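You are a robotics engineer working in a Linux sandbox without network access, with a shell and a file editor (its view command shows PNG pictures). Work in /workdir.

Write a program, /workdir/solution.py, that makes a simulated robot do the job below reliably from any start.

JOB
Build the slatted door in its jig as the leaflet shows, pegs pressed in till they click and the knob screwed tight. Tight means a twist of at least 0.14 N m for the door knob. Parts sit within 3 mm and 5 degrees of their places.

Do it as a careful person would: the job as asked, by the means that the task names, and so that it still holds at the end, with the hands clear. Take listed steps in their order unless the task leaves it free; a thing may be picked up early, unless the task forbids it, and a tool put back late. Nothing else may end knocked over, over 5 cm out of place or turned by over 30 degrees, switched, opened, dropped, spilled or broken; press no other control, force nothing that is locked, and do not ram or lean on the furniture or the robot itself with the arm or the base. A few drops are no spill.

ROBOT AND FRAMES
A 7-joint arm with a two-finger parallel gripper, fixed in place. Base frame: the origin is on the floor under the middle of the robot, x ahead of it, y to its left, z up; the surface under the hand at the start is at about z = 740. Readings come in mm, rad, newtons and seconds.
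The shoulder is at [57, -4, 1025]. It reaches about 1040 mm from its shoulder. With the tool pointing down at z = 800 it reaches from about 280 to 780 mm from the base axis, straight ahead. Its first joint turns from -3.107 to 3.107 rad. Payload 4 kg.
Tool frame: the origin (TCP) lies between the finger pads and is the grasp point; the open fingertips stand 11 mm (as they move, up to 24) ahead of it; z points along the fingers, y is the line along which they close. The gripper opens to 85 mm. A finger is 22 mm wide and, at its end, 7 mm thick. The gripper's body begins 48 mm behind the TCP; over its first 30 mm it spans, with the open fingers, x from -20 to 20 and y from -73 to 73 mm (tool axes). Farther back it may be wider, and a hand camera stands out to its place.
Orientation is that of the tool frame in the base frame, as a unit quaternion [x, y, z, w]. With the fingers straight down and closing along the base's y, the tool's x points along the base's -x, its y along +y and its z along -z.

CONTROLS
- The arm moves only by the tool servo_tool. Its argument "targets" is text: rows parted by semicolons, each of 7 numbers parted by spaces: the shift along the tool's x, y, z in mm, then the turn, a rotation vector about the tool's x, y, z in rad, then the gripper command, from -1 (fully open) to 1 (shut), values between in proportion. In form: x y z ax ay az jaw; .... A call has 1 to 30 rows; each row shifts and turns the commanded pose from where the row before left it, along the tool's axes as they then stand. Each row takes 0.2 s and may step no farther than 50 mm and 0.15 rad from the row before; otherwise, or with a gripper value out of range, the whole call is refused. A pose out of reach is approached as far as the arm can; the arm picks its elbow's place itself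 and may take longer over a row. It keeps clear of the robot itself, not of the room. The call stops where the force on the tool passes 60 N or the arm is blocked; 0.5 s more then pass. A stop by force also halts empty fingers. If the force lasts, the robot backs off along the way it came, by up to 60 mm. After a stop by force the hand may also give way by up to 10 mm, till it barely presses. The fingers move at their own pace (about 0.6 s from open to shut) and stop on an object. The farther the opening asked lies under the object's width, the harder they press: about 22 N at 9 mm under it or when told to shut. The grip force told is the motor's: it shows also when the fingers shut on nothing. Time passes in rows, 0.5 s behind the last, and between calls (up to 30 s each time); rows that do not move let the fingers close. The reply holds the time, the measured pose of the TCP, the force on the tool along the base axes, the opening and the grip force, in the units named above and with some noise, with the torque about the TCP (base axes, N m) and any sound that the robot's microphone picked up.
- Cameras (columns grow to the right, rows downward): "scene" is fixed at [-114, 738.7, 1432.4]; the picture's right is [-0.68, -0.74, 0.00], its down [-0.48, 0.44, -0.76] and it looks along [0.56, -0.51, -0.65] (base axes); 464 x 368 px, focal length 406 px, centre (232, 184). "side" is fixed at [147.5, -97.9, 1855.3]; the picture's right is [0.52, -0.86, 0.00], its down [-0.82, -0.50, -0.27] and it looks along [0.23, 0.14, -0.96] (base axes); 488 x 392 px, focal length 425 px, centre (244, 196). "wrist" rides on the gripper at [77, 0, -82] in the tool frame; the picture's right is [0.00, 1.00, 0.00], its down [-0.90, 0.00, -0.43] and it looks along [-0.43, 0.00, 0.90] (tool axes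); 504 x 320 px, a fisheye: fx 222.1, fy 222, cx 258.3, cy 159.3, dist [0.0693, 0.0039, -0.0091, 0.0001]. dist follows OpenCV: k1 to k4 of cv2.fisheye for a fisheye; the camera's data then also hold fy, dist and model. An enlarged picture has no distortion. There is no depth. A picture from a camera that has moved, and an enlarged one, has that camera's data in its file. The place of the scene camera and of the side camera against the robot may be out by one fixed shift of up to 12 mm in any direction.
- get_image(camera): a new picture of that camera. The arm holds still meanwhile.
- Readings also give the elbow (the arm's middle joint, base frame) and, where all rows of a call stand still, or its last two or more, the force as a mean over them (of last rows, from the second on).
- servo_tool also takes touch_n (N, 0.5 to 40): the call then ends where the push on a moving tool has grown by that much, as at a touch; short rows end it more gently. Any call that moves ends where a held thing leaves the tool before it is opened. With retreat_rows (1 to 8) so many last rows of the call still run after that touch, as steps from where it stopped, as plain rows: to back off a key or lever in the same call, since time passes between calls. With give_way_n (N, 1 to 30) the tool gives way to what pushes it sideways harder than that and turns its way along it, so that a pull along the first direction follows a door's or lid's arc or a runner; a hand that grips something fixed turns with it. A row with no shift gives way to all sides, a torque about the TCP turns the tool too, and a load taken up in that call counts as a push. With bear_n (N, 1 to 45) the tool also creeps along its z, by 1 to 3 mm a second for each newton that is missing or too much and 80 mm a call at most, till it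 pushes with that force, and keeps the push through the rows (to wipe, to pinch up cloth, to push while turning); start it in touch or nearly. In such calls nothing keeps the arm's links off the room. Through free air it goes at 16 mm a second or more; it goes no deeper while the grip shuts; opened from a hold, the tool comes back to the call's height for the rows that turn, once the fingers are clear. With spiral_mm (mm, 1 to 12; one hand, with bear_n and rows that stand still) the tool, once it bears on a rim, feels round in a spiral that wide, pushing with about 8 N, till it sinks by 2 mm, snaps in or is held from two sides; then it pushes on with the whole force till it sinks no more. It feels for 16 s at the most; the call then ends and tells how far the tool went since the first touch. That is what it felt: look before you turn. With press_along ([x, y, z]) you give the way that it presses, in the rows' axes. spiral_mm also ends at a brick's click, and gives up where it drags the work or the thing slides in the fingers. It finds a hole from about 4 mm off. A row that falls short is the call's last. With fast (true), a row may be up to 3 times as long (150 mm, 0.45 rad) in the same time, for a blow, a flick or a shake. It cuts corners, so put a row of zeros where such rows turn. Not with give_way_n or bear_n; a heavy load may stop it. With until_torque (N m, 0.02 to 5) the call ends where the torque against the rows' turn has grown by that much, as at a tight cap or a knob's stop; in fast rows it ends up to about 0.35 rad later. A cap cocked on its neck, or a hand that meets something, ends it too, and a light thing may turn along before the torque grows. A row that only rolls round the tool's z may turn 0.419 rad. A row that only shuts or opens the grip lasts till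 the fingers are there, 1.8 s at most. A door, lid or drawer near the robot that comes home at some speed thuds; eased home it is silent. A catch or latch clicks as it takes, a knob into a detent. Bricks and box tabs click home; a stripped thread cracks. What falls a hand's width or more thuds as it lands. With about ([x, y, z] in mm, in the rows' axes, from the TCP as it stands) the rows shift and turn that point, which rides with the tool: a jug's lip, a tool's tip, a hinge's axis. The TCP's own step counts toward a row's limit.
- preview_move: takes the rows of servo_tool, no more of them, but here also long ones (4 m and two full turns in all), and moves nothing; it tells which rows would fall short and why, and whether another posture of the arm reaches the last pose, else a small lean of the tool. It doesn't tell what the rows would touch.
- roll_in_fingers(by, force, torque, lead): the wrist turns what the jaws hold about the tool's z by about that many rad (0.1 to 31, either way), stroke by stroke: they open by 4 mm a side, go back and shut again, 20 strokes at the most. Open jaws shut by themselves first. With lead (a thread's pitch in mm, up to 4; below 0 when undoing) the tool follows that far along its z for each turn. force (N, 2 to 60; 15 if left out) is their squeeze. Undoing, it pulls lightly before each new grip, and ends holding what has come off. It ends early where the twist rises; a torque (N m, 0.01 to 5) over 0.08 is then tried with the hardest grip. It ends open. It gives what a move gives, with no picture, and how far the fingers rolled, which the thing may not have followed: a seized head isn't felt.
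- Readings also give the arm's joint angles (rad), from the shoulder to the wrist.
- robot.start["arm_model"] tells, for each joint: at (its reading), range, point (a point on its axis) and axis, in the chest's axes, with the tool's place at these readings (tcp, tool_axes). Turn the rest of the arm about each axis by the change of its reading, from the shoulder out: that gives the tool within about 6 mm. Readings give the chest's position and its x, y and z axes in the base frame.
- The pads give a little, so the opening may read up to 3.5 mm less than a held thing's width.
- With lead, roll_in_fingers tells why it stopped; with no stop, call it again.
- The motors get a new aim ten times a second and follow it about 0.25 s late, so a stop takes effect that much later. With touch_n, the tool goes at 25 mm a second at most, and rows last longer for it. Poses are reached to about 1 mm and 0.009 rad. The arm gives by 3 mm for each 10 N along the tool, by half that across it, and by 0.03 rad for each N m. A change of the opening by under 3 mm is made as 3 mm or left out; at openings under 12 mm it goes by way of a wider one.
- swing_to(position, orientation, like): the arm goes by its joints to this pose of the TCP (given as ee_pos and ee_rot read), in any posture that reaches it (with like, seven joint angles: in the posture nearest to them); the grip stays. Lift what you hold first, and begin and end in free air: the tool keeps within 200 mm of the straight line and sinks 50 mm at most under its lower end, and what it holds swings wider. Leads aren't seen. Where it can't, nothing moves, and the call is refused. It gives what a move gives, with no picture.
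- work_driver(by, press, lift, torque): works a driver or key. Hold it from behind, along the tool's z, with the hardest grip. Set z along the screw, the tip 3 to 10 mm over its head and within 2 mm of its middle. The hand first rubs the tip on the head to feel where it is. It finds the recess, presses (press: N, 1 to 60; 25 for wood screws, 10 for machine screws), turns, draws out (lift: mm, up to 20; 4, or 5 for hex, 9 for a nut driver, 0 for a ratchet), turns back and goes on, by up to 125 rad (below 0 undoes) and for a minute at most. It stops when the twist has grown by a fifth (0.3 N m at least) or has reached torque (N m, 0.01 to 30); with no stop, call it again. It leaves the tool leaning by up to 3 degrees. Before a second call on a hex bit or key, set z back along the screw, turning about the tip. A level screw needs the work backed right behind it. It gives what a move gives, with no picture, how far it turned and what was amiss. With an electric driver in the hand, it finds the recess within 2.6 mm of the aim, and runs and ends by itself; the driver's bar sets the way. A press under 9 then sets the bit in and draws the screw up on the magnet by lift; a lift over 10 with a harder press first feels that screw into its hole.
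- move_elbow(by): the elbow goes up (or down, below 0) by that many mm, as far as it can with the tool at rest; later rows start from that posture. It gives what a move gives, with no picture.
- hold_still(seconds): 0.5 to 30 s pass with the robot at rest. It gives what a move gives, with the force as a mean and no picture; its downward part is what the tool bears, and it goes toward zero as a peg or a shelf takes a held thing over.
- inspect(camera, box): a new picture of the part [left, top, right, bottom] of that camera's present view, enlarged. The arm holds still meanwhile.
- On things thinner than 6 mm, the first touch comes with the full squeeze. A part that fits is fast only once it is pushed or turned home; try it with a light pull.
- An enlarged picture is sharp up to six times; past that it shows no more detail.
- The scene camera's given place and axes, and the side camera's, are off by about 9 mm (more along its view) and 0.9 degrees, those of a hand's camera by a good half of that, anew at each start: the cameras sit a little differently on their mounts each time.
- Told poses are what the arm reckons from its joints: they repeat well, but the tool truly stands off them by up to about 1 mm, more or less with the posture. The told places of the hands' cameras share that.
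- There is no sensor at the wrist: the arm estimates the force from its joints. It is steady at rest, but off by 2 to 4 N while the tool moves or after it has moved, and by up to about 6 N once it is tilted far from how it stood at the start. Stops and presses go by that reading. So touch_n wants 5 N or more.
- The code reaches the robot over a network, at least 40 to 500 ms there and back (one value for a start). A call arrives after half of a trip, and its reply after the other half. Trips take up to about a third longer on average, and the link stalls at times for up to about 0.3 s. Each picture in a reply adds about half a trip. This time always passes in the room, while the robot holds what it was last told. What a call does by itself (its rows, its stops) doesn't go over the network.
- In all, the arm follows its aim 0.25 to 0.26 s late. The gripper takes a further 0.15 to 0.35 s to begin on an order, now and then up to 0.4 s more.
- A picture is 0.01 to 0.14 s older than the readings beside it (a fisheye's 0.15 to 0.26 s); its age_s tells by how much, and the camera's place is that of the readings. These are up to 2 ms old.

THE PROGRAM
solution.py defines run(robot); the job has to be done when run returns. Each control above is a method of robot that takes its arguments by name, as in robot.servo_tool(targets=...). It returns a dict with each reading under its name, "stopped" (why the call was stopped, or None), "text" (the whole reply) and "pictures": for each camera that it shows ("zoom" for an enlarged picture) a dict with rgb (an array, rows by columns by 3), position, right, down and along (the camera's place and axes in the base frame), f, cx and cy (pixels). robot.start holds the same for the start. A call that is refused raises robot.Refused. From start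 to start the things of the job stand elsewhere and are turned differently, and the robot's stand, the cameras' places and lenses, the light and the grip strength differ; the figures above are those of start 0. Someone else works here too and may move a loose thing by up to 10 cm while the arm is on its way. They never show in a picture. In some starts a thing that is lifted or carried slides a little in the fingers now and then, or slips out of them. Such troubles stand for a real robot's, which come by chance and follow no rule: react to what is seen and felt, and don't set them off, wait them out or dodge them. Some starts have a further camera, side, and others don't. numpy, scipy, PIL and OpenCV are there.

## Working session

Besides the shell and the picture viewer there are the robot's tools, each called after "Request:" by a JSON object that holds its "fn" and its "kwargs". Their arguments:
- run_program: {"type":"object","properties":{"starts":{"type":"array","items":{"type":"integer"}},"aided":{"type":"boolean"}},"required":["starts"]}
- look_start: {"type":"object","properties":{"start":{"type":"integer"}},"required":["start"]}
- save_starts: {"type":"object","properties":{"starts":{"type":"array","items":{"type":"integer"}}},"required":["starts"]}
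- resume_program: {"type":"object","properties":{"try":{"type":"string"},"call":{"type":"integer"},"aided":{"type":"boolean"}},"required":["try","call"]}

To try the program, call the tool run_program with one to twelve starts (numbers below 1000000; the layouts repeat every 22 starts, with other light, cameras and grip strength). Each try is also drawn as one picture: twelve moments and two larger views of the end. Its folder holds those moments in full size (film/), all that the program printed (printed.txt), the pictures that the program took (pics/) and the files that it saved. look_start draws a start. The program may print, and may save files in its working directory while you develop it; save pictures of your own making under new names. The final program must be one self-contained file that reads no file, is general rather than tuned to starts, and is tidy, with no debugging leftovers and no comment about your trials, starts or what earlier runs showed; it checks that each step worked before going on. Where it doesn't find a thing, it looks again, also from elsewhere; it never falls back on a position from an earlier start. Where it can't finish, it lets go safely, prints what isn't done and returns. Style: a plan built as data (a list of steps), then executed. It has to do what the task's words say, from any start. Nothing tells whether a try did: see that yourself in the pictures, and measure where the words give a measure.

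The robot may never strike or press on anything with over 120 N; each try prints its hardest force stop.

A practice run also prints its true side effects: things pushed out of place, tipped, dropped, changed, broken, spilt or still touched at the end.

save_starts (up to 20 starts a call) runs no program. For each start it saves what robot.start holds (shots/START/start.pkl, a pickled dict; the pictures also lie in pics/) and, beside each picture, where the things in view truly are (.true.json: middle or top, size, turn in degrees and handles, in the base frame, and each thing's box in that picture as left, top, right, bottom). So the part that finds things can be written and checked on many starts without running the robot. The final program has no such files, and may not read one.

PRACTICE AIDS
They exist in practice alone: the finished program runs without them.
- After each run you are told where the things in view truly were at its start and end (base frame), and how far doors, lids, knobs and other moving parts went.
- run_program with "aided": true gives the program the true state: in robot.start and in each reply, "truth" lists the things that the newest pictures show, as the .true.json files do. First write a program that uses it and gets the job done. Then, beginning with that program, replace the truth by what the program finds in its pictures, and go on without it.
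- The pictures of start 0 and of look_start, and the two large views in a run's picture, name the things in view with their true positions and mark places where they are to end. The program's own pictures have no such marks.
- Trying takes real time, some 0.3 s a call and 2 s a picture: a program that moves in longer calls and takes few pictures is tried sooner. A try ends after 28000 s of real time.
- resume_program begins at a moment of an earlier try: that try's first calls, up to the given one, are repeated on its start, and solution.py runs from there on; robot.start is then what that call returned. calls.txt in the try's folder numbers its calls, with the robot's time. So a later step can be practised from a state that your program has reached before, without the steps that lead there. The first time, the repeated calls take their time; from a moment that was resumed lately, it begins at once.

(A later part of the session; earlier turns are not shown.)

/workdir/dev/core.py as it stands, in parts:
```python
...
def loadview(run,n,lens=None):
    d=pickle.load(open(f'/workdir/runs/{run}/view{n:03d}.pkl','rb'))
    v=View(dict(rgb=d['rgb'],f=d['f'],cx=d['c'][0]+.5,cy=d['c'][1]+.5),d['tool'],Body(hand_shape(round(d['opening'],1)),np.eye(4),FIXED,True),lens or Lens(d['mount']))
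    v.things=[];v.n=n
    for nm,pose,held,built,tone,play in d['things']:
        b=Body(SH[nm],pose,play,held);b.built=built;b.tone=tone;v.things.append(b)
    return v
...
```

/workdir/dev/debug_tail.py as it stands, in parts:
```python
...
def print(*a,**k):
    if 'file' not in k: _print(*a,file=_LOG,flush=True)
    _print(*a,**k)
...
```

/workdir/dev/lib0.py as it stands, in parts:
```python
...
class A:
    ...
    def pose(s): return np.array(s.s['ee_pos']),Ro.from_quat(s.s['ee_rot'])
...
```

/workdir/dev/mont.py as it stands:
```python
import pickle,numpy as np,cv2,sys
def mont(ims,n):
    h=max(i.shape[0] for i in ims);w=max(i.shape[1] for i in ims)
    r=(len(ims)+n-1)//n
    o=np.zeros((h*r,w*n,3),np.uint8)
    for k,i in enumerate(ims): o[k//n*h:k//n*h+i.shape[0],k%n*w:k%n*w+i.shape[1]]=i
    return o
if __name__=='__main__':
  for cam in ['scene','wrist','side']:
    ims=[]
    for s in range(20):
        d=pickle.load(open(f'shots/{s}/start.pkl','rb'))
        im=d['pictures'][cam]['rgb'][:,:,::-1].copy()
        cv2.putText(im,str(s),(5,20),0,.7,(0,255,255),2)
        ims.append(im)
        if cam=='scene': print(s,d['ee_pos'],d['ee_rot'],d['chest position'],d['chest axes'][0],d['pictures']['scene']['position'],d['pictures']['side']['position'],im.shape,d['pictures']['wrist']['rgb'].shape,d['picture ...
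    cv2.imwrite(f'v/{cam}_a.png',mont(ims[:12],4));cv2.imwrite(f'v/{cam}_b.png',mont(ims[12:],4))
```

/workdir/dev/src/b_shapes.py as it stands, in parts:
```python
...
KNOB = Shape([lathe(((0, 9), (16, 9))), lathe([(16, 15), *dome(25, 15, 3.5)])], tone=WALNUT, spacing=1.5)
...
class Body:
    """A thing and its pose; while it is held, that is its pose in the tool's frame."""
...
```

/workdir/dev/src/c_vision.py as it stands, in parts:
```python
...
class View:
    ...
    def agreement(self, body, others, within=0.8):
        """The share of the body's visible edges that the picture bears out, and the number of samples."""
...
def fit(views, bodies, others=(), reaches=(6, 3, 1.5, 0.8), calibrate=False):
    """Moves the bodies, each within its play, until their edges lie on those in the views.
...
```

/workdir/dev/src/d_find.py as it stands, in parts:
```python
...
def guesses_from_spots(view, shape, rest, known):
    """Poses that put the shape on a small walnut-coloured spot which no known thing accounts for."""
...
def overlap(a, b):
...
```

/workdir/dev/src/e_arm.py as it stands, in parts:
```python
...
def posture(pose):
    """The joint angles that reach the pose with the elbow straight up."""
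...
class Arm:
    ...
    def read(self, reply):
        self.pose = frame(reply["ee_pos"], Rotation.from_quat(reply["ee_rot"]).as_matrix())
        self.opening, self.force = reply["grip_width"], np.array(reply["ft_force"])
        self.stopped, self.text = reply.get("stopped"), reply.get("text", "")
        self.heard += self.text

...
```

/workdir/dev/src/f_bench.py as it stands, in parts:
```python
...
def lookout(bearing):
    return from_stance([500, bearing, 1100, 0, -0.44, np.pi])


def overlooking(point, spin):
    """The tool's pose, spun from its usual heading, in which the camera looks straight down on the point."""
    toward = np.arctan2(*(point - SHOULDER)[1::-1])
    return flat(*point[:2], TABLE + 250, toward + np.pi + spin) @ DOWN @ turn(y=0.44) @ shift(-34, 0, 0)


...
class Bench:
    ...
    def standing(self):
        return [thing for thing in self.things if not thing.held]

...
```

```bash
cd /workdir/dev/src; cat h_job.py; cat ../debug_tail.py ../t_run.py ../t_drop.py ../core.py
```

```text
# ---------------------------------------------------------------- the job

NUDGES = [(0, 0), (0, 0), (1, 0.7), (-1, -0.7)]
ATTEMPTS = 6


class Builder:
    """Carries out the steps of the plan."""

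    def __init__(self, robot):
        self.robot, self.arm = robot, Arm(robot)
        self.bench = Bench(robot, self.arm)
        self.vacated, self.taken_at, self.short = [], None, 0.0

    def seat(self, step):
        return self.bench.all(step.base, built=True)[0].pose @ step.place

    # -- taking a part

    def fetch(self, step):
        """Takes a part for the step, first turning it round on a free spot if it lies awkwardly."""
        bench, seat = self.bench, self.seat(step)
        if not bench.all(step.shape, built=False):
            bench.search(self.arm.pose[:3, 3])
        loose = sorted(bench.all(step.shape, built=False), key=lambda body: np.hypot(*body.centre[:2]))
        for target in (seat, None):
            for body in loose:
                choice = choose(body, target, bench.standing)
                if choice:
                    self.pick(body, target, choice)
                    if target is None:
                        self.restage(seat)
                        self.fetch(step)
                    return
        raise Trouble("no such part can be reached" if loose else "no such part is to be seen")

    def pick(self, body, seat, choice):
        bench, arm, how = self.bench, self.arm, HANDLING[body.shape]
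        arm.set_jaw(max(60, how.width + 20))
        for _ in range(3):
            hover = raised(choice.tool, LOOK_HEIGHT)
            bench.travel(hover)
            if not bench.spot(body):
                bench.things.remove(body)
                bench.search(body.centre)
                raise Trouble("the part was not where it had been")
            choice = choose(body, seat, bench.standing, choice.tool)
            if choice is None:
                raise Trouble("the part has shifted out of reach")
            if alike(raised(choice.tool, LOOK_HEIGHT), hover, 20, 0.2):
                break
        log("choice", "%.1f" % choice.merit, np.array(choice[2:]), "stance", stance(choice.tool), "q", posture(choice.tool))
        tool = bench.drift @ choice.tool
        arm.set_jaw(choice.width + 2 * choice.spare)
        arm.move(straight(arm.aim, raised(tool, how.bites[0] + 12), 14) + [raised(tool, how.bites[0] + 12)] * 2)
        if not arm.feel(tool, 5, 10):
            raise Trouble("the fingers met something")
        arm.grip(0)
        log("gripped", arm.opening, "err", mo(inverse(tool) @ arm.pose), arm.force)
        if not (holds(arm.opening, how.width) if seat is not None else arm.opening > 3):
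            raise Trouble("the fingers did not close on the part")
        if body.shape in FRAME_PLACES:
            self.vacated += list(carry(body.pose, [(x, 0, 0) for x in (-70, 0, 70)]))
        self.taken_at, self.short = choice.tool, choice.short
        body.pose = inverse(choice.tool) @ body.pose @ turn(z=choice.spin)
        body.held, body.width, bench.load = True, how.width if seat is not None else arm.opening, body
        arm.line(raised(arm.aim, LOOK_HEIGHT), 12)

    def restage(self, seat):
        """Lays the held part on a spot that the frame's parts have left, turned so that it can be taken for the seat."""
        bench, body = self.bench, self.bench.load
        lying = self.taken_at @ body.pose
        lying = shift(*-lying[:2, 3], TABLE - carry(lying, body.shape.corners)[:, 2].min()) @ lying
        options = []
        for point, yaw in product(self.vacated, np.arange(8) * np.pi / 4):
            trial = Body(body.shape, flat(*point[:2], 0, yaw) @ lying)
            tool = trial.pose @ inverse(body.pose)
            if min(leeway(tool), leeway(raised(tool, LOOK_HEIGHT))) > 0.1:
                room = clearance([raised(tool, 15)], body.width + 14, bench.standing, body, enough=60)
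                if not any(overlap(trial, thing) for thing in bench.standing):
                    options.append((abs(stance(tool)[0] - 450) - 10 * room, trial, tool))
        for _, trial, tool in sorted(options, key=lambda option: option[0])[:32]:
            choice = choose(trial, seat, bench.standing)
            log("stage", trial.centre, choice and choice.merit)
            if choice and choice.merit > 9:
                return self.set_down(tool)
        raise Trouble("there is no spot to turn the part on")

    def set_down(self, tool):
        self.bench.travel(raised(tool, 30))
        self.arm.feel(raised(tool, -1.5), 3, 6)
        self.let_go(UP)

    # -- putting it in

    def let_go(self, way_out):
        """Opens the fingers and draws them back; the part is taken to stay where it is."""
        bench, arm, body = self.bench, self.arm, self.bench.load
        arm.grip(body.width + 2 * RELEASE)
        body.pose, body.held, bench.load = inverse(bench.drift) @ arm.pose @ body.pose, False, None
        arm.line(frame(45 * way_out) @ arm.aim, 12)

    def load_view(self):
        body = self.bench.load
        return self.bench.close_up(carry(self.arm.pose, body.centre), 90) if body.tone == WALNUT else self.bench.picture()

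    def insert(self, step):
        """Leads the held part into its seat, as far as the fingers can go with it."""
        bench, arm, body, how = self.bench, self.arm, self.bench.load, HANDLING[step.shape]
        for nudge in NUDGES:
            bench.travel(self.seat(step) @ lead(body.shape, *how.way[0]) @ inverse(body.pose))
            view = self.load_view()
            bench.gauge_load(view)
            bench.gauge_door(bench.picture() if body.tone == WALNUT else view)
            seat, hold = bench.drift @ self.seat(step), inverse(body.pose)
            way = [seat @ shift(*nudge) @ lead(body.shape, *point) @ hold for point in how.way[1:]]
            way.append(seat @ lead(body.shape, self.short or -2) @ hold)
            arm.line(way[0], 8)
            arm.follow([pose for a, b in zip(way, way[1:]) for pose in straight(a, b, 1.8)], touch_n=how.guard)
            log("down", arm.force, mo(inverse(seat) @ arm.pose @ body.pose), arm.stopped and arm.stopped[:60])
            if not holds(arm.opening, body.width):
                raise Trouble("the part slipped out of the fingers")
            bench.gauge_load(self.load_view())
            corners = body.shape.corners
            proud = (carry(inverse(seat) @ arm.pose @ body.pose, corners) - corners)[:, 2].max()
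            log("proud %.1f" % proud, "short", self.short)
            if proud < how.caught:
                return seat
            arm.line(frame((how.way[0][0] - (inverse(seat) @ arm.pose @ body.pose)[2, 3]) * seat[:3, 2]) @ arm.aim, 8)
        raise Trouble("the part does not go in")

    def misfit(self, step, body):
        """Looks at a part that was let go; returns how far its corners lie off their seat."""
        bench = self.bench
        self.arm.grip(40 if body.shape is SLAT else WIDE_OPEN)
        view = bench.picture()
        bench.gauge_door(view)
        others, rated = [thing for thing in bench.things if thing is not body], []
        for pose in (self.seat(step), body.pose):
            trial = Body(body.shape, pose, FREE)
            fit([view], [trial], others, (3, 1.5, 0.8))
            rated.append((view.agreement(trial, others)[0], trial.pose))
            log("check", view.n, "%.2f/%d" % view.agreement(trial, others), mo(inverse(self.seat(step)) @ trial.pose))
        share, body.pose = max(rated, key=lambda pair: pair[0])
        corners = body.shape.corners
        return np.linalg.norm(carry(body.pose, corners) - carry(self.seat(step), corners), axis=1).max()

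    def press(self, step, offset, force):
        """Presses down with the shut fingertips on a point of the seat; returns how far above it they stopped."""
        bench, arm = self.bench, self.arm
        point, others = carry(self.seat(step), offset), [thing for thing in bench.standing if thing.shape is not step.shape]
        tools = [frame(point + tip_length(0) * UP, (turn(z=yaw) @ DOWN)[:3, :3]) for yaw in ANY_TURN]
        tool = max(tools, key=lambda tool: min(leeway(tool), 0.5) - 0.2 * apart(tool, arm.aim)[1]
                   + clearance([raised(tool, by) for by in (3, 15, 40)], 0, others, enough=10) / 10)
        arm.set_jaw(0)
        bench.travel(raised(tool, 35))
        bench.gauge_door(bench.picture())
        tool = bench.drift @ frame(carry(self.seat(step), offset) - point) @ tool
        arm.feel(raised(tool, -0.3 * force - 4), 2.0, force)
        height = arm.pose[2, 3] - tool[2, 3]
        log("press", arm.force, (arm.pose - tool)[:3, 3], arm.stopped and arm.stopped[:40])
        arm.line(raised(tool, 35), 12)
        return height

    # -- the kinds of step

    def bring_in(self, step):
        if not self.bench.load:
            self.fetch(step)
        return self.bench.load, self.insert(step)

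    def accept(self, step, body):
        misfit = self.misfit(step, body)
        log("misfit %.1f" % misfit)
        body.built, body.play = True, SEATED

    def lay(self, step):
        body, seat = self.bring_in(step)
        self.let_go(seat[:3, 2])
        self.accept(step, body)

    def pin(self, step):
        body, seat = self.bring_in(step)
        self.let_go(seat[:3, 2])
        self.misfit(step, body)
        for x in (-PIN_X, PIN_X):
            self.press(step, (x, 0, 10), 30)
        self.accept(step, body)

    def drive(self, step):
        body, seat = self.bring_in(step)
        self.let_go(seat[:3, 2])
        self.press(step, (0, 0, PEG_TOP), 36)
        body.pose = self.seat(step)
        self.accept(step, body)

    def screw(self, step):
        body, seat = self.bring_in(step)
        for _ in range(4):
            self.arm.read(self.robot.roll_in_fingers(by=31, lead=1, torque=0.25))
            log("roll", mo(inverse(seat) @ self.arm.pose @ body.pose), self.arm.text.replace("\n", " | "))
            if "twist" in self.arm.text:
                break
        self.arm.aim = self.arm.pose
        self.let_go(seat[:3, 2])
        self.accept(step, body)

    def join(self, step):
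        self.bench.join_frame()

    def recover(self):
        """Brings the hand back into free air, and forgets a part that it no longer holds."""
        bench, arm = self.bench, self.arm
        arm.follow([arm.aim] * 2)
        lost = bench.load and not holds(arm.opening, bench.load.width)
        if lost:
            bench.things.remove(bench.load)
            bench.load = None
        elif not bench.load:
            arm.grip(min(arm.opening + 8, WIDE_OPEN))
        arm.line(raised(arm.aim, max(0.0, TABLE + 120 - arm.pose[2, 3])), 10)
        if lost:
            bench.search(arm.pose[:3, 3])

    def carry_out(self, step):
        for _ in range(ATTEMPTS):
            try:
                return step.action(self, step)
            except Trouble as trouble:
                print(f"{step.name}: {trouble}")
                self.recover()
        raise Trouble("it did not work in several attempts")


def holds(opening, width):
    return -3.8 < opening - width < 1.5


def slat_place(k):
    return shift(MIDDLE_X + k * SLAT_PITCH, 0, SLAT_Z) @ turn(y=np.pi / 2 - SLANT) @ turn(z=-np.pi / 2)


# Each part goes to a place in the frame of its base; the place's z is the way by which it comes in.
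Step = namedtuple("Step", "name action shape base place")
PLAN = [
    Step("the knob stile", Builder.lay, KNOB_STILE, JIG, FRAME_PLACES[KNOB_STILE]),
    Step("the hinge stile", Builder.lay, HINGE_STILE, JIG, FRAME_PLACES[HINGE_STILE]),
    Step("the narrow rail", Builder.lay, NARROW_RAIL, JIG, FRAME_PLACES[NARROW_RAIL]),
    Step("the wide rail", Builder.lay, WIDE_RAIL, JIG, FRAME_PLACES[WIDE_RAIL]),
    *[Step(f"peg {n}", Builder.drive, PEG, rail, shift(x, 0, THICKNESS + 4))
      for n, (rail, x) in enumerate(product((NARROW_RAIL, WIDE_RAIL), (-STILE_Y, STILE_Y)), 1)],
    Step("the frame", Builder.join, FRAME, JIG, np.eye(4)),
    *[Step(f"slat {k + 4}", Builder.lay, SLAT, FRAME, slat_place(k)) for k in range(-3, 4)],
    Step("the hinge side's cover strip", Builder.pin, STRIP, FRAME, shift(MIDDLE_X, STILE_Y - PIN_Y, THICKNESS)),
    Step("the knob side's cover strip", Builder.pin, STRIP, FRAME, shift(MIDDLE_X, PIN_Y - STILE_Y, THICKNESS)),
    Step("the knob", Builder.screw, KNOB, FRAME, shift(MIDDLE_X, STUD_Y - STILE_Y, THICKNESS)),
]


# ======== development only ========
import pickle as _pk, time as _tm, sys as _sys, re as _re
np.set_printoptions(precision=2, suppress=True, linewidth=220)
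_T0=_tm.time()
NAMES={v:k for k,v in list(globals().items()) if isinstance(v,Shape)}
def pp(T): return '%.2f %.2f %.2f t %.1f %.1f y %.2f'%(*T[:3,3],T[2,0]*1e3,T[2,1]*1e3,np.degrees(heading(T)))
def mo(T): m=to_motion(T);return '[%.1f %.1f %.1f | %.0f %.0f %.0f]'%(*m[:3],*m[3:]*1e3)
_NP=[0]
def _things(bench): return [(NAMES[t.shape],t.pose,t.held,t.built,t.tone,t.play) for t in bench.things]
_pic=Bench.picture
def _picture(self,region=NEAR_BOX):
    v=_pic(self,region);v.n=_NP[0];_NP[0]+=1
    _pk.dump(dict(rgb=v.rgb.astype(np.uint8),f=v.focal,c=v.centre,tool=v.told,mount=self.lens.mount,opening=self.load.width if self.load else self.arm.opening,
        things=_things(self)),open('view%03d.pkl'%v.n,'wb'))
    return v
Bench.picture=_picture
_rd=Arm.read
_LOG=open('log.txt','w')
def log(*a): print('  ',*a,file=_LOG,flush=True)
_print=print
def print(*a,**k):
    if 'file' not in k: _print(*a,file=_LOG,flush=True)
    _print(*a,**k)
def _read(self,reply):
    _rd(self,reply);self.t=reply.get('t')
    rest=[l for l in self.text.split('\n') if not _re.match('(t|ee_pos|ee_rot|ft_force|moment|grip_width|gripper_force|joint angles|elbow|chest position|chest axes):|joints allow|mean force',l)]
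    if rest: log('[%s]'%self.t,reply['ee_pos'],self.opening,' | '.join(rest).replace('the force on the tool changed by as much as was asked; the commanded pose now lies on the row\'s line, as far along as the tool got','TOUCH')[:600])
Arm.read=_read
class _Count:
    def __init__(s,r): s._r=r;s.start=r.start;s.Refused=r.Refused;s.n=0
    def __getattr__(s,k):
        f=getattr(s._r,k)
        def g(**kw):
            s.n+=1;return f(**kw)
        return g
def _save(b,name):
    _pk.dump(dict(mount=b.bench.lens.mount,told=b.bench.told_mount,fish={k:v for k,v in b.bench.fisheye.items()},jaw=b.arm.jaw,aim=b.arm.aim,things=_things(b.bench),vacated=b.vacated),open(name,'wb'))
def _restore(robot,path):
    d=_pk.load(open(path,'rb'));b=Builder.__new__(Builder);b.robot=robot;b.arm=Arm(robot);b.arm.jaw=d['jaw'];b.arm.aim=d['aim'];b.vacated=d['vacated']
    n=Bench.__new__(Bench);n.robot=robot;n.arm=b.arm;n.load=None;n.fisheye=d['fish'];n.told_mount=d['told'];n.lens=Lens(d['mount']);n.drift=np.eye(4);n.things=[]
    for nm,pose,held,built,tone,play in d['things']:
        t=Body(globals()[nm],pose,play,held);t.built=built;t.tone=tone;n.things.append(t)
    b.bench=n;return b
_TN={'KNOB_STILE':'knob stile','HINGE_STILE':'hinge stile','NARROW_RAIL':'narrow','WIDE_RAIL':'wide','SLAT':'slat','STRIP':'strip','PEG':'peg','KNOB':'door knob'}
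def _truth(robot,bench,body,tag):
    tr=getattr(robot,'truth',None)
    if not tr or NAMES[body.shape] not in _TN: return
    pose=bench.arm.pose@body.pose if body.held else body.pose
    c=carry(pose,body.shape.middle)
    cand=[t for t in tr if _TN[NAMES[body.shape]] in t['name'] and 'centre' in t]
    if not cand: return log('TRUTH',tag,'unseen',[t['name'] for t in tr][:0]);
    t=min(cand,key=lambda t:np.linalg.norm(c-t['centre']))
    d=np.array(t['centre'])-c
    log('TRUTH',tag,NAMES[body.shape],'d',(d@bench.arm.pose[:3,:3] if body.held else d).round(1),'yaw',t.get('yaw'),'%.0f'%np.degrees(heading(pose)),'tilt',t.get('tilt'),'%.0f'%np.degrees(np.arccos(pose[2,2].clip(-1,1))))
def _getattr(s,k):
    if k=='truth': return s.__dict__.get('_t')
    f=getattr(s._r,k)
    def g(**kw):
        s.n+=1;r=f(**kw)
        if k=='inspect': s._t=r.get('truth')
        return r
    return g
_Count.__getattr__=_getattr
_gl=Bench.gauge_load
def _gauge_load(self,view):
    _truth(self.robot,self,self.load,'before');p=self.load.pose;_gl(self,view)
    if not alike(p,self.load.pose,1.5,.02): _truth(self.robot,self,self.load,'after')
Bench.gauge_load=_gauge_load
_mf=Builder.misfit
def _misfit(self,step,body):
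    r=_mf(self,step,body);_truth(self.robot,self.bench,body,'placed');return r
Builder.misfit=_misfit
FIRST,LAST,STATE=0,99,None
def run(robot):
    cv2.setNumThreads(1)
    robot=_Count(robot)
    if STATE: b=_restore(robot,STATE)
    else:
        b=Builder(robot);b.bench.survey();log('survey',len(b.bench.things),pp(b.bench.jig.pose))
    for i,step in list(enumerate(PLAN))[FIRST:LAST]:
        _save(b,'state%02d.pkl'%i)
        log('STEP',i,step.name,'call',robot.n,'t',b.arm.t,'real %.0f'%(_tm.time()-_T0))
        try: b.carry_out(step)
        except Trouble as e: print('GAVE UP',step.name,e);break
    _save(b,'stateEND.pkl');print('END call',robot.n,'t',b.arm.t,'real %.0f'%(_tm.time()-_T0))
def _drop(b,robot,step,rng,recs):
    bench,arm=b.bench,b.arm
    b.fetch(step);body=bench.load;how=HANDLING[step.shape]
    goal=b.seat(step)@lead(body.shape,*how.way[0])@inverse(body.pose)
    path=plan_way(arm.aim,goal,body.width,bench.standing,body)
    u=rng.random();f=rng.uniform(0,.2) if u<.2 else rng.uniform(.2,.7) if u<.45 else rng.uniform(.65,1.0)
    if step.shape is KNOB: f=min(f,.8)
    k=max(1,int(f*len(path))-1)
    if k>1: arm.follow(path[:k-1])
    arm.set_jaw(min(85,body.width+30));arm.follow((path+[path[-1]]*3)[k-1:k+2])
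    drop=arm.pose@body.pose;bench.things.remove(body);bench.load=None
    arm.follow([arm.aim]*4);arm.set_jaw(85);arm.line(raised(arm.aim,max(0,TABLE+150-arm.pose[2,3])),14)
    p=np.r_[carry(drop,body.shape.middle)[:2],TABLE+25];views=[];tr=[]
    for pose in viewpoints(p,bench.lens.mount,bench.standing):
        bench.travel(pose);views.append(bench.close_up(p,320).n);tr.append(robot.truth)
    recs.append(dict(shape=NAMES[body.shape],drop=drop,f=f,views=views,truth=tr));_pk.dump(recs,open('drops.pkl','wb'));log('DROP',NAMES[body.shape],f,p,views)
def run(robot):
    cv2.setNumThreads(1)
    seed=int(robot.start['pictures']['scene']['rgb'][::7,::7].astype(int).sum());rng=np.random.default_rng(seed)
    robot=_Count(robot);b=Builder(robot);b.bench.survey();log('survey',len(b.bench.things),pp(b.bench.jig.pose))
    kind=rng.choice(3,p=[.3,.3,.4]);recs=[];print('kind',kind,len(b.bench.things))
    P=PLAN
    todo=[[(0,1),(1,0),(2,0),(4,0),(3,0),(6,0),(18,0)],
          [(0,1),(1,1),(2,1),(3,1),(4,0),(5,0),(7,0),(8,1),(9,0),(12,0),(14,0),(18,0)],
          [(0,1),(1,1),(2,1),(3,1),(8,1),(9,1),(10,1),(11,1),(12,0),(13,0),(14,0),(16,0),(17,0),(18,0)]][kind]
    for i,build in todo:
        step=P[i]
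        if kind==0 and step.base is not JIG: step=step._replace(base=JIG,place=FRAME_PLACES.get(step.base,np.eye(4))@step.place)
        log('STEP',i,build,'call',robot.n)
        try:
            if build: step.action(b,step)
            else: _drop(b,robot,step,rng,recs)
        except Exception as e:
            print(step.name,repr(e)[:80])
            try:
                b.arm.follow([b.arm.aim]*2)
                if b.bench.load: b.bench.things.remove(b.bench.load);b.bench.load=None
                b.arm.grip(min(85,b.arm.opening+8));b.arm.line(raised(b.arm.aim,max(0,TABLE+150-b.arm.pose[2,3])),14)
            except Exception as e: print(repr(e)[:80]);break
    print('END',len(recs),'real %.0f'%(_tm.time()-_T0))
import glob,pickle,json,sys,time
for _f in sorted(glob.glob('/workdir/dev/src/[a-z]_*.py')): exec(compile(open(_f).read(),_f,'exec'))
sys.path.insert(0,'/workdir/dev')
from mont import mont
np.set_printoptions(precision=2,suppress=True,linewidth=200)
CR=Rotation.from_matrix(np.array([[0,1,0],[-.903,0,-.4297],[-.4297,0,.903]]).T).as_matrix()
MOUNT0=frame((77,0,-82),CR)
def oldviews(run,lens):
    o=[]
    for p in pickle.load(open(f'/workdir/runs/{run}/pics.pkl','rb')):
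        if 'dist' in p: continue
        R=Rotation.from_matrix(np.array([p['right'],p['down'],p['along']]).T).as_matrix()@CR.T
        o.append(View(p,frame(p['T'][:3,3],R),Body(hand_shape(p['grip']),np.eye(4),(1e-3,)*3+(1e-5,)*3,True),lens))
    return o
def draw(view,bodies,others=(),s=2,reach=None):
    im=cv2.resize(view.rgb[:,:,::-1].astype(np.uint8),None,fx=s,fy=s,interpolation=cv2.INTER_CUBIC)
    for b in bodies:
        sm=view.visible(b,[*bodies,*others])
        if not len(sm.points): continue
        px=(view.pixels(carry(b.at(view.tool),sm.points))+.5)*s-.5
        off,cl=view.match(b,sm,reach or 1.2);sc=view.edges(b.at(view.tool),sm)[3]
        for p,o,c,k in zip(px,off,cl,sc):
            col=(255,255,0) if c>.25 and abs(o)<max(.4,.8/k) else (0,255,255) if c>.25 else (255,0,255)
            cv2.circle(im,tuple(int(x) for x in np.round(p*16)),12,col,-1,cv2.LINE_AA,4)
    return im
def show(ims,n,name='m'): cv2.imwrite(f'/workdir/v/{name}.png',mont(ims,n))
def pp(T): m=to_motion(T);return '%.2f %.2f %.2f | tilt %.1f %.1f mrad yaw %.2f'%(*m[:3],T[2,0]*1e3,T[2,1]*1e3,np.degrees(heading(T)))
NAMES={v:k for k,v in list(globals().items()) if isinstance(v,Shape)}
SH={v:k for k,v in NAMES.items()}
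def loadview(run,n,lens=None):
    d=pickle.load(open(f'/workdir/runs/{run}/view{n:03d}.pkl','rb'))
    v=View(dict(rgb=d['rgb'],f=d['f'],cx=d['c'][0]+.5,cy=d['c'][1]+.5),d['tool'],Body(hand_shape(round(d['opening'],1)),np.eye(4),FIXED,True),lens or Lens(d['mount']))
    v.things=[];v.n=n
    for nm,pose,held,built,tone,play in d['things']:
        b=Body(SH[nm],pose,play,held);b.built=built;b.tone=tone;v.things.append(b)
    return v
def mo(T): return to_motion(T)*[1,1,1,1e3,1e3,1e3]
cv2.setNumThreads(1)

def log(*a): print('  ',*a)
LOOSE=Body(PEG,None).play
```

View /workdir/start0/pics/000_scene.png

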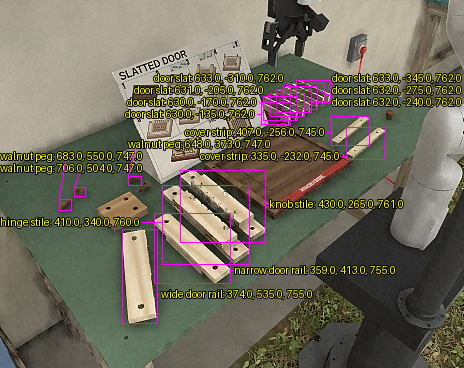

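```bash
cd /workdir; ls runs | tr '\n' ' '; ls v | head -80 | tr '\n' ' '; cat dev/p6.py; cat dev/p7.py; cat dev/p1.py; cat dev/t_knob.py; ls runs/018_start9 | head -20
```

```text
002_start1 003_start0 004_start0 005_start0 006_start0 007_start0 007_start1 008_start0 009_start1 009_start16 009_start19 009_start6 010_start0 010_start1 011_start0 011_start1 012_start0 013_start0 013_start1 013_start6 014_start0 014_start1 014_start16 014_start6 015_start1 016_start1 017_start1 018_start10 018_start11 018_start12 018_start2 018_start3 018_start4 018_start5 018_start7 018_start8 018_start9 a.png b.png l0.png l1.png m.png m1.png scene_a.png scene_b.png side_a.png side_b.png wrist_a.png wrist_b.png exec(open('/workdir/dev/core.py').read())
ims=[];i=0
for d in sorted(glob.glob('/workdir/runs/018_start*/drops.pkl'),key=lambda s:int(s.split('start')[1].split('/')[0])):
    run=d.split('/')[-2]
    for r in pickle.load(open(d,'rb')):
        if r['views']:
            v=loadview(run,r['views'][0]);im=cv2.resize(v.rgb[:,:,::-1].astype(np.uint8),(300,300),interpolation=cv2.INTER_AREA)
            cv2.putText(im,'%d s%s %s %.2f n%d'%(i,run[9:],r['shape'],r['f'],len(r['views'])),(3,14),0,.45,(0,255,255),1);ims.append(im)
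        else: print('no views',run,r['shape'])
        i+=1
print(len(ims));show(ims[:25],5,'a');show(ims[25:50],5,'b')
exec(open('/workdir/dev/core.py').read())
for run,ns in (('018_start5',range(47,50)),('018_start11',range(26,33)),('018_start12',range(46,50)),('018_start7',range(29,32))):
    print(run,[posture(loadview(run,n).told)[1].round(2) for n in ns])
print(posture(lookout(0)))
v=loadview('018_start7',31);print(stance(v.told),posture(v.told),leeway(v.told),clearance([v.told],85,v.things))
for t in v.things:
    if t.shape in (LEAFLET,): print(pp(t.pose))
b=[t for t in v.things if t.shape is SLAT][0];ch=choose(b,None,v.things);goal=raised(ch.tool,55)
a,b=stance(v.told),stance(goal);print(b)
for rise, reach in sorted(product((0, 80, 240), (900, 560, 350)), key=lambda w: w[0] - w[1] / 3):
    high = [np.r_[end[:2], max(a[2], b[2]) + rise, end[3:]] for end in (a, b)]
    drawn = [np.r_[np.clip(end[0], 330, reach), end[1:3], 0, 0, end[5]] for end in high]
    for vias in ([[], high] if reach == 900 else [[high[0], *drawn, high[1]], drawn]):
        path = sweep([a, *vias, b]);joints = np.array([posture(pose) for pose in (v.told, *path)])
        print(rise,reach,'%.2f %.2f %.1f'%(min(map(leeway, path)),abs(np.diff(joints, axis=0)).max(),clearance(path,85,v.things)),end=' | ')
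import sys;sys.path.insert(0,'/workdir/dev')
from core import *
ims=[]
for a in sys.argv[1:]:
    r,n=a.split(':')
    for k in n.split(','):
        v=loadview(r,int(k));im=v.rgb[:,:,::-1].astype(np.uint8).copy();im=cv2.resize(im,(480,int(480*im.shape[0]/im.shape[1])),interpolation=cv2.INTER_AREA)
        cv2.putText(im,r[:3]+' '+k,(4,16),0,.5,(0,255,255),1);ims.append(im)
show(ims,3)
def run(robot):
    cv2.setNumThreads(1)
    robot=_Count(robot)
    b=_restore(robot,'/workdir/runs/014_start1/state18.pkl');step=PLAN[18];arm=b.arm;bench=b.bench
    k=bench.all(KNOB)[0];k.pose=flat(*k.pose[:2,3],740,0)
    b.fetch(step);body=bench.load
    seat=b.seat(step)
    # spin so that the wrist has the longest way
    opts=[(posture(seat@lead(KNOB,28)@turn(z=a)@inverse(body.pose))[6],a) for a in np.arange(0,6.28,.1)]
    for q,a in opts[:3]: log(q,a)
    t=seat@lead(KNOB,28)@inverse(body.pose);d=posture(t@turn(z=.1))[6]-posture(t)[6];log('dq',d)
    q,a=min(opts,key=lambda o:abs(o[0]+np.sign(d)*2.6))
    body.pose=body.pose@turn(z=-a)
    seat=b.insert(step)
    log('CALL',robot.n)
    def st(tag,r): log(tag,mo(inverse(seat)@arm.pose@body.pose),'F',arm.force,'M',r['moment'],'q',r['joint angles'] if 'joint angles' in r else list(r.keys()),arm.opening)
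    for i in range(3):
        r=robot.servo_tool(targets=';'.join(['0 0 0 0 0 0.4 1']*4),bear_n=5,until_torque=0.3,about=[float(x) for x in body.pose[:3,3]]);arm.read(r);st('turn',r)
    arm.aim=arm.pose
    bench.close_up(carry(arm.pose,body.centre),90)
    log('CALL',robot.n)
    ok=arm.feel(raised(arm.pose,3),0.5,6);log('pull',ok,arm.force,mo(inverse(seat)@arm.pose@body.pose))
    print('END',robot.n)
calls.txt
drops.pkl
film
film.png
log.txt
pics
printed.txt
solution.py
view000.pkl
view001.pkl
view002.pkl
view003.pkl
view004.pkl
view005.pkl
view006.pkl
view007.pkl
view008.pkl
view009.pkl
view010.pkl
view011.pkl
```

```bash
cd /workdir; python3 dev/p6.py; cat dev/mont.py
```

```text
50
import pickle,numpy as np,cv2,sys
def mont(ims,n):
    h=max(i.shape[0] for i in ims);w=max(i.shape[1] for i in ims)
    r=(len(ims)+n-1)//n
    o=np.zeros((h*r,w*n,3),np.uint8)
    for k,i in enumerate(ims): o[k//n*h:k//n*h+i.shape[0],k%n*w:k%n*w+i.shape[1]]=i
    return o
if __name__=='__main__':
  for cam in ['scene','wrist','side']:
    ims=[]
    for s in range(20):
        d=pickle.load(open(f'shots/{s}/start.pkl','rb'))
        im=d['pictures'][cam]['rgb'][:,:,::-1].copy()
        cv2.putText(im,str(s),(5,20),0,.7,(0,255,255),2)
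        ims.append(im)
        if cam=='scene': print(s,d['ee_pos'],d['ee_rot'],d['chest position'],d['chest axes'][0],d['pictures']['scene']['position'],d['pictures']['side']['position'],im.shape,d['pictures']['wrist']['rgb'].shape,d['pictures']['wrist']['f'])
    cv2.imwrite(f'v/{cam}_a.png',mont(ims[:12],4));cv2.imwrite(f'v/{cam}_b.png',mont(ims[12:],4))
```

View /workdir/v/a.png

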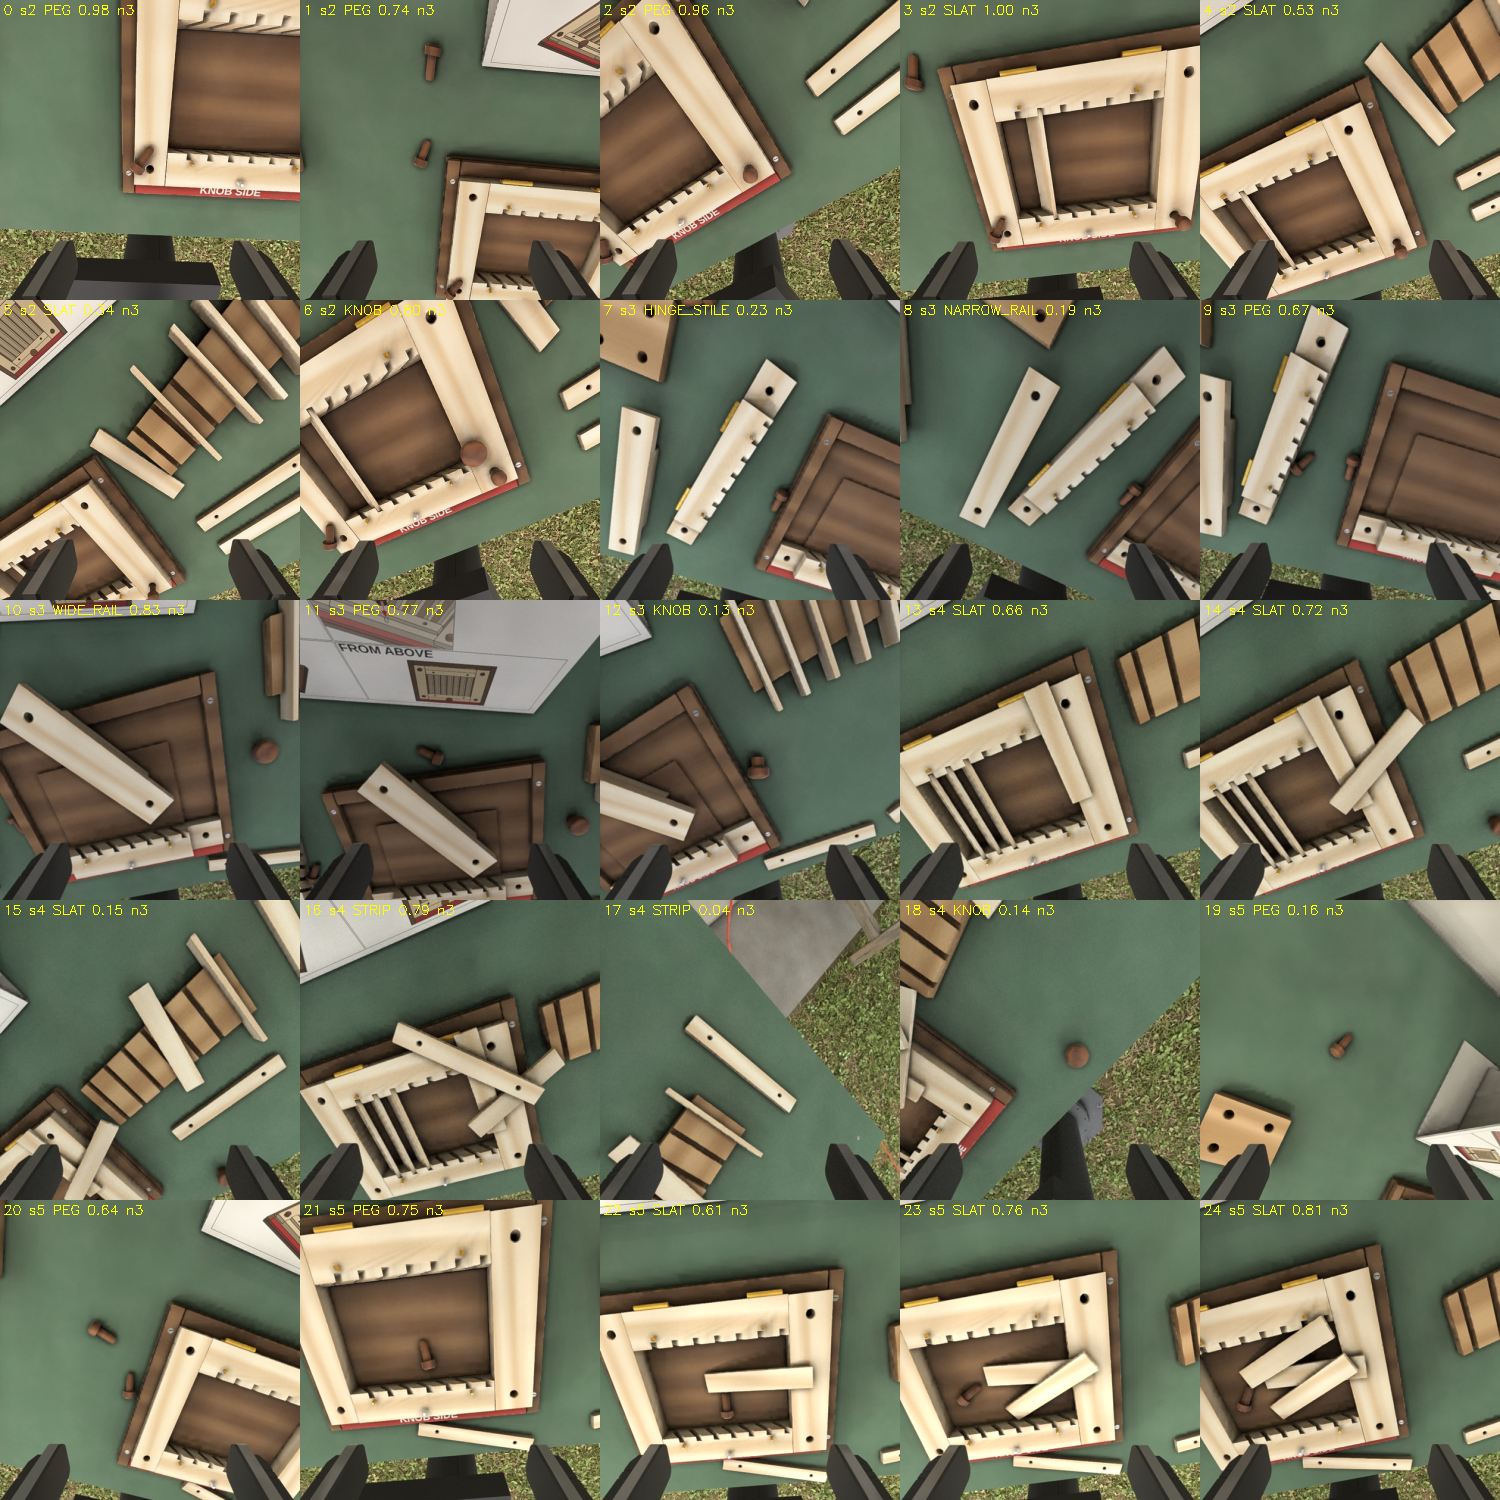

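View /workdir/v/b.png

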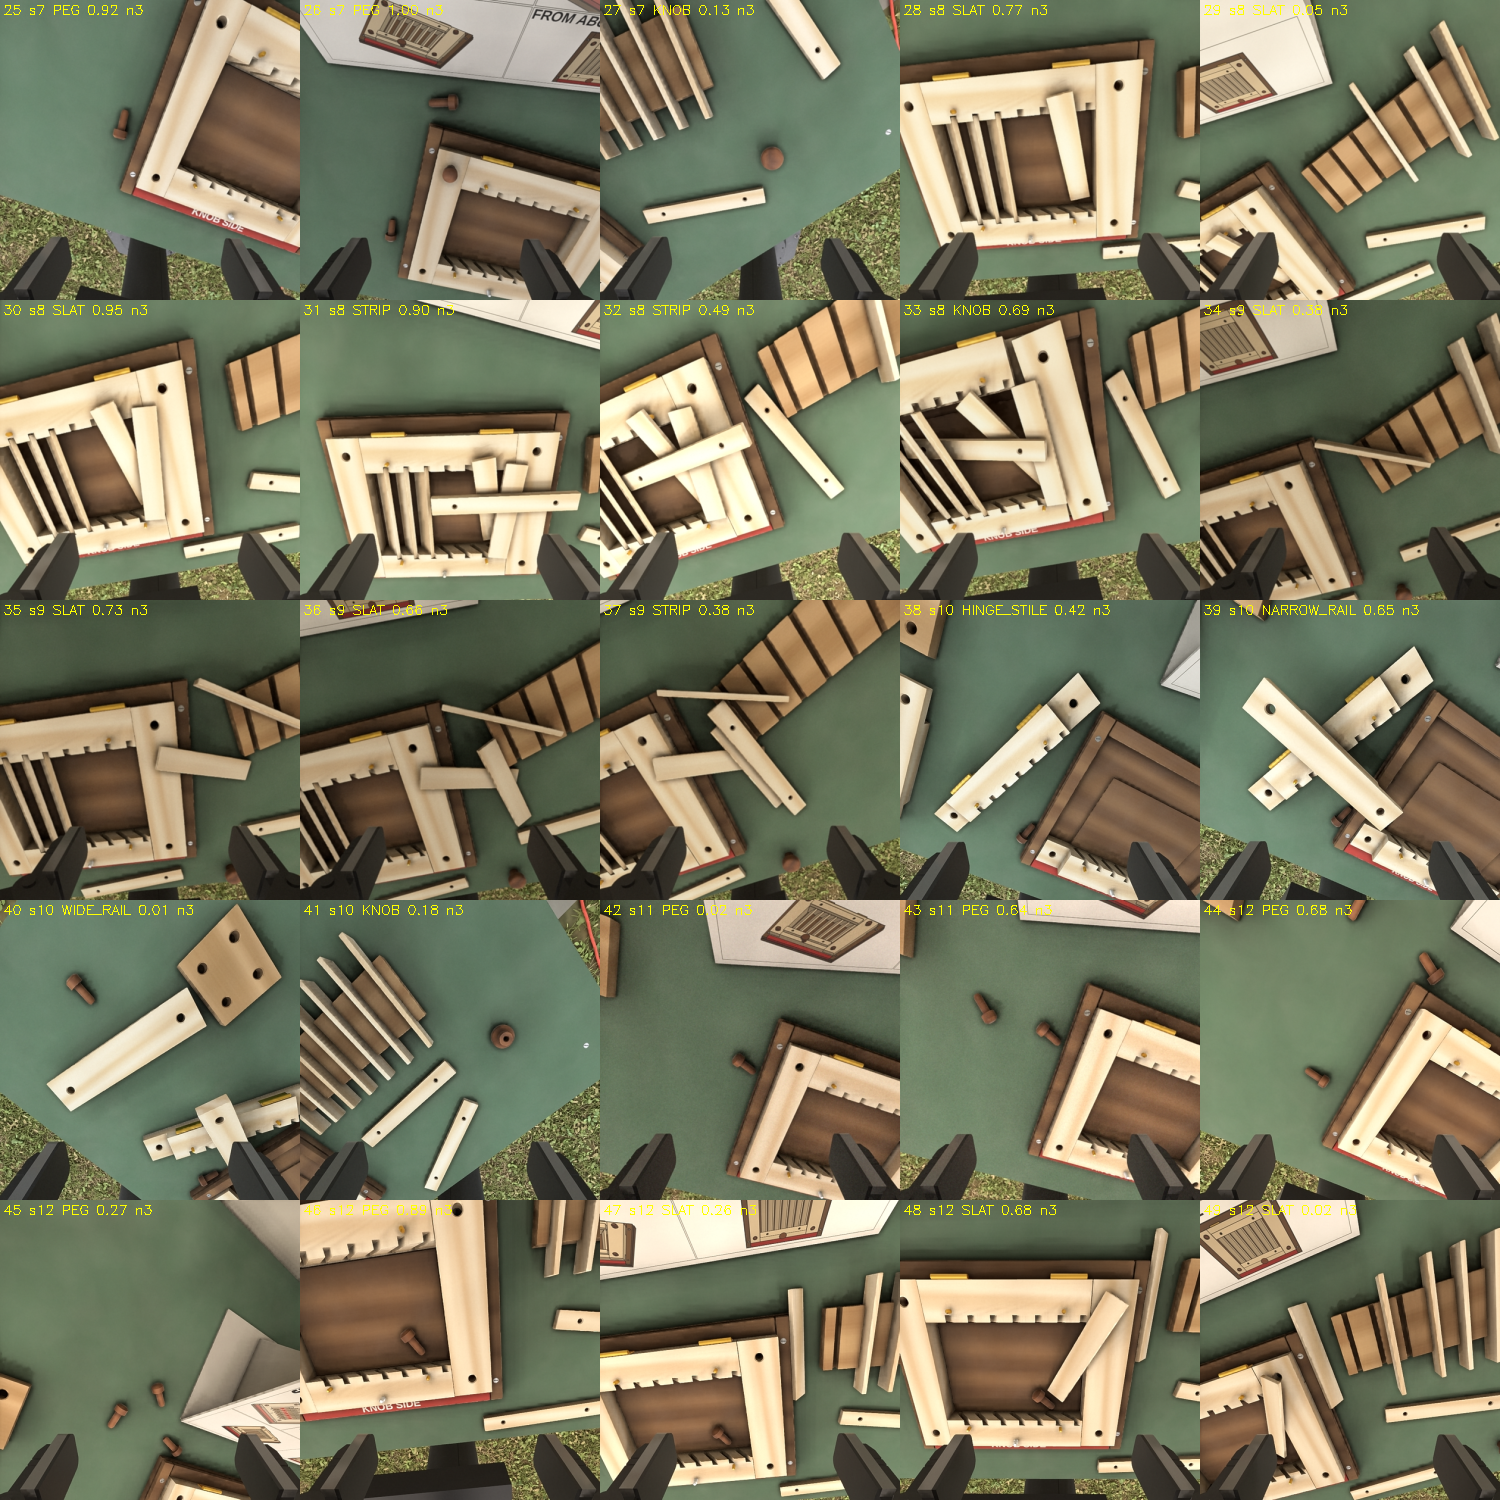

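```bash
cd /workdir; head -30 runs/018_start9/log.txt | cut -c1-150; cat > dev/q1.py <<'E'
exec(open('/workdir/dev/core.py').read())
run='018_start9'
last=loadview(run,8);vs=[loadview(run,n,last.lens) for n in range(8)]
known=last.things
for v in vs:
    g=guesses_from_spots(v,KNOB,KNOB.rest,known)
    for p in g:
        b=Body(KNOB,p);ov=any(overlap(b,o) for o in known);fit([v],[b],known,(5,2.5))
        a=v.agreement(b,known,1.5);fit(vs[:6],[b],known,(3,1.5))
        print(v.n,p[:3,3],ov,a,b.pose[:3,3],'%.2f'%standing(vs[:6],b,known,1),len(KNOB.edges))
print(posture(lookout(0)),posture(overlooking(known[0].centre*0+[500,0,750],1.57)))
E
python3 dev/q1.py
```

```text
   found LEAFLET 1.00 715.15 30.27 740.73 t 1.9 0.6 y -94.64
   found STRIP 0.99 391.69 -285.38 740.06 t -0.1 -0.0 y 96.70
   found SLAT 0.99 563.69 -224.75 762.05 t 0.3 -0.0 y 17.21
   found SLAT 0.98 553.22 -191.46 762.11 t 0.3 0.0 y 17.19
   found NARROW_RAIL 0.98 411.95 427.99 739.97 t 0.4 0.2 y -176.58
   found SLAT 0.98 574.32 -258.21 762.02 t -0.1 0.1 y -162.83
   found SLAT 0.96 584.37 -291.34 761.96 t -0.0 -0.1 y 17.22
   found BLOCK 0.96 612.01 458.29 739.73 t 0.8 -1.0 y -90.04
   found JIG 0.96 481.05 44.36 752.38 t 0.8 1.1 y -90.04
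   found SLAT 0.96 615.41 -391.40 761.94 t -0.1 -0.1 y 17.16
   found SLAT 0.95 605.01 -357.90 761.98 t 0.0 -0.0 y 17.21
   found WIDE_RAIL 0.93 374.25 570.77 740.11 t -0.2 -0.3 y 48.63
   found HINGE_STILE 0.93 461.42 348.84 739.92 t 0.7 -0.2 y 3.49
   found SLAT 0.92 594.93 -324.51 761.99 t 0.0 -0.0 y 17.22
   found KNOB_STILE 0.92 482.01 280.02 740.27 t 0.8 -0.8 y -0.35
   found PEG 0.98 683.51 280.50 749.51 t 985.7 -0.0 y 88.09
   found PEG 0.97 695.01 488.61 749.38 t 985.7 -0.0 y 129.94
   found PEG 0.94 627.09 604.62 749.54 t 985.7 0.0 y -136.41
   found PEG 0.81 504.31 220.82 749.37 t 985.7 -0.0 y 155.91
   survey 20 482.16 44.98 752.00 t 0.0 0.0 y -90.06
kind 2 20
   STEP 0 1 call 18
   spot KNOB_STILE 8 0.08/284 [2.6 -2.9 -0.1 | -0 -0 4]
   found KNOB_STILE 0.96 455.10 270.36 739.94 t 2.1 0.5 y -0.17
   spot KNOB_STILE 9 0.95/285 [-0.3 -0.1 -0.1 | 0 -0 -1]
   choice 9.8 [44  7  0  0] stance [476.76   0.6  776.62   0.     0.     2.54] q [ 0.6   0.74  0.    1.74 -0.    0.66 -0.61]
   gripped 43.9 err [0.3 0.6 0.1 | 0 2 -4] [ 1.5 -0.3 -0.5]
   TRUTH before KNOB_STILE d [ 0.  -0.3  0.1] yaw -90.0 -90 tilt 0 0
   held 10 [0.97 0.88] [-0.0 0.1 -0.0 | 0 -2 4]
   door 10 drift [0.0 0.0 0.0 | 0 0 0]
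0 [159.44 864.92 740.  ] False (np.float64(0.0697097196003334), 63) [156.7  868.06 740.  ] 0.06 1008
0 [-27.04 794.56 740.  ] False (np.float64(0.20447555761831845), 64) [-35.32 795.21 740.  ] 0.16 1008
3 [ 731.04 -582.88  740.  ] False (np.float64(0.03254765852470321), 52) [ 733.99 -582.52  740.  ] 0.06 1008
3 [ 300.99 -176.98  740.  ] False (0.0, 0) [ 300.99 -176.98  740.  ] 0.00 1008
4 [ 302.33 -175.73  740.  ] False (0.0, 0) [ 302.33 -175.73  740.  ] 0.00 1008
5 [-181.88 -699.35  740.  ] False (np.float64(0.23724023540429143), 47) [-182.09 -694.34  740.01] 0.16 1008
6 [ 244.24 -280.35  740.  ] False (np.float64(0.27924418031066833), 69) [ 245.78 -285.65  740.02] 0.09 1008
6 [ 301.49 -178.14  740.  ] False (np.float64(1.0000000000000002), 63) [ 301.85 -177.54  739.98] 0.00 1008
[-0.    0.14  0.    1.62 -0.    0.93 -0.  ] [-0.35  0.47  0.    1.58 -0.43  1.28  2.09]
```

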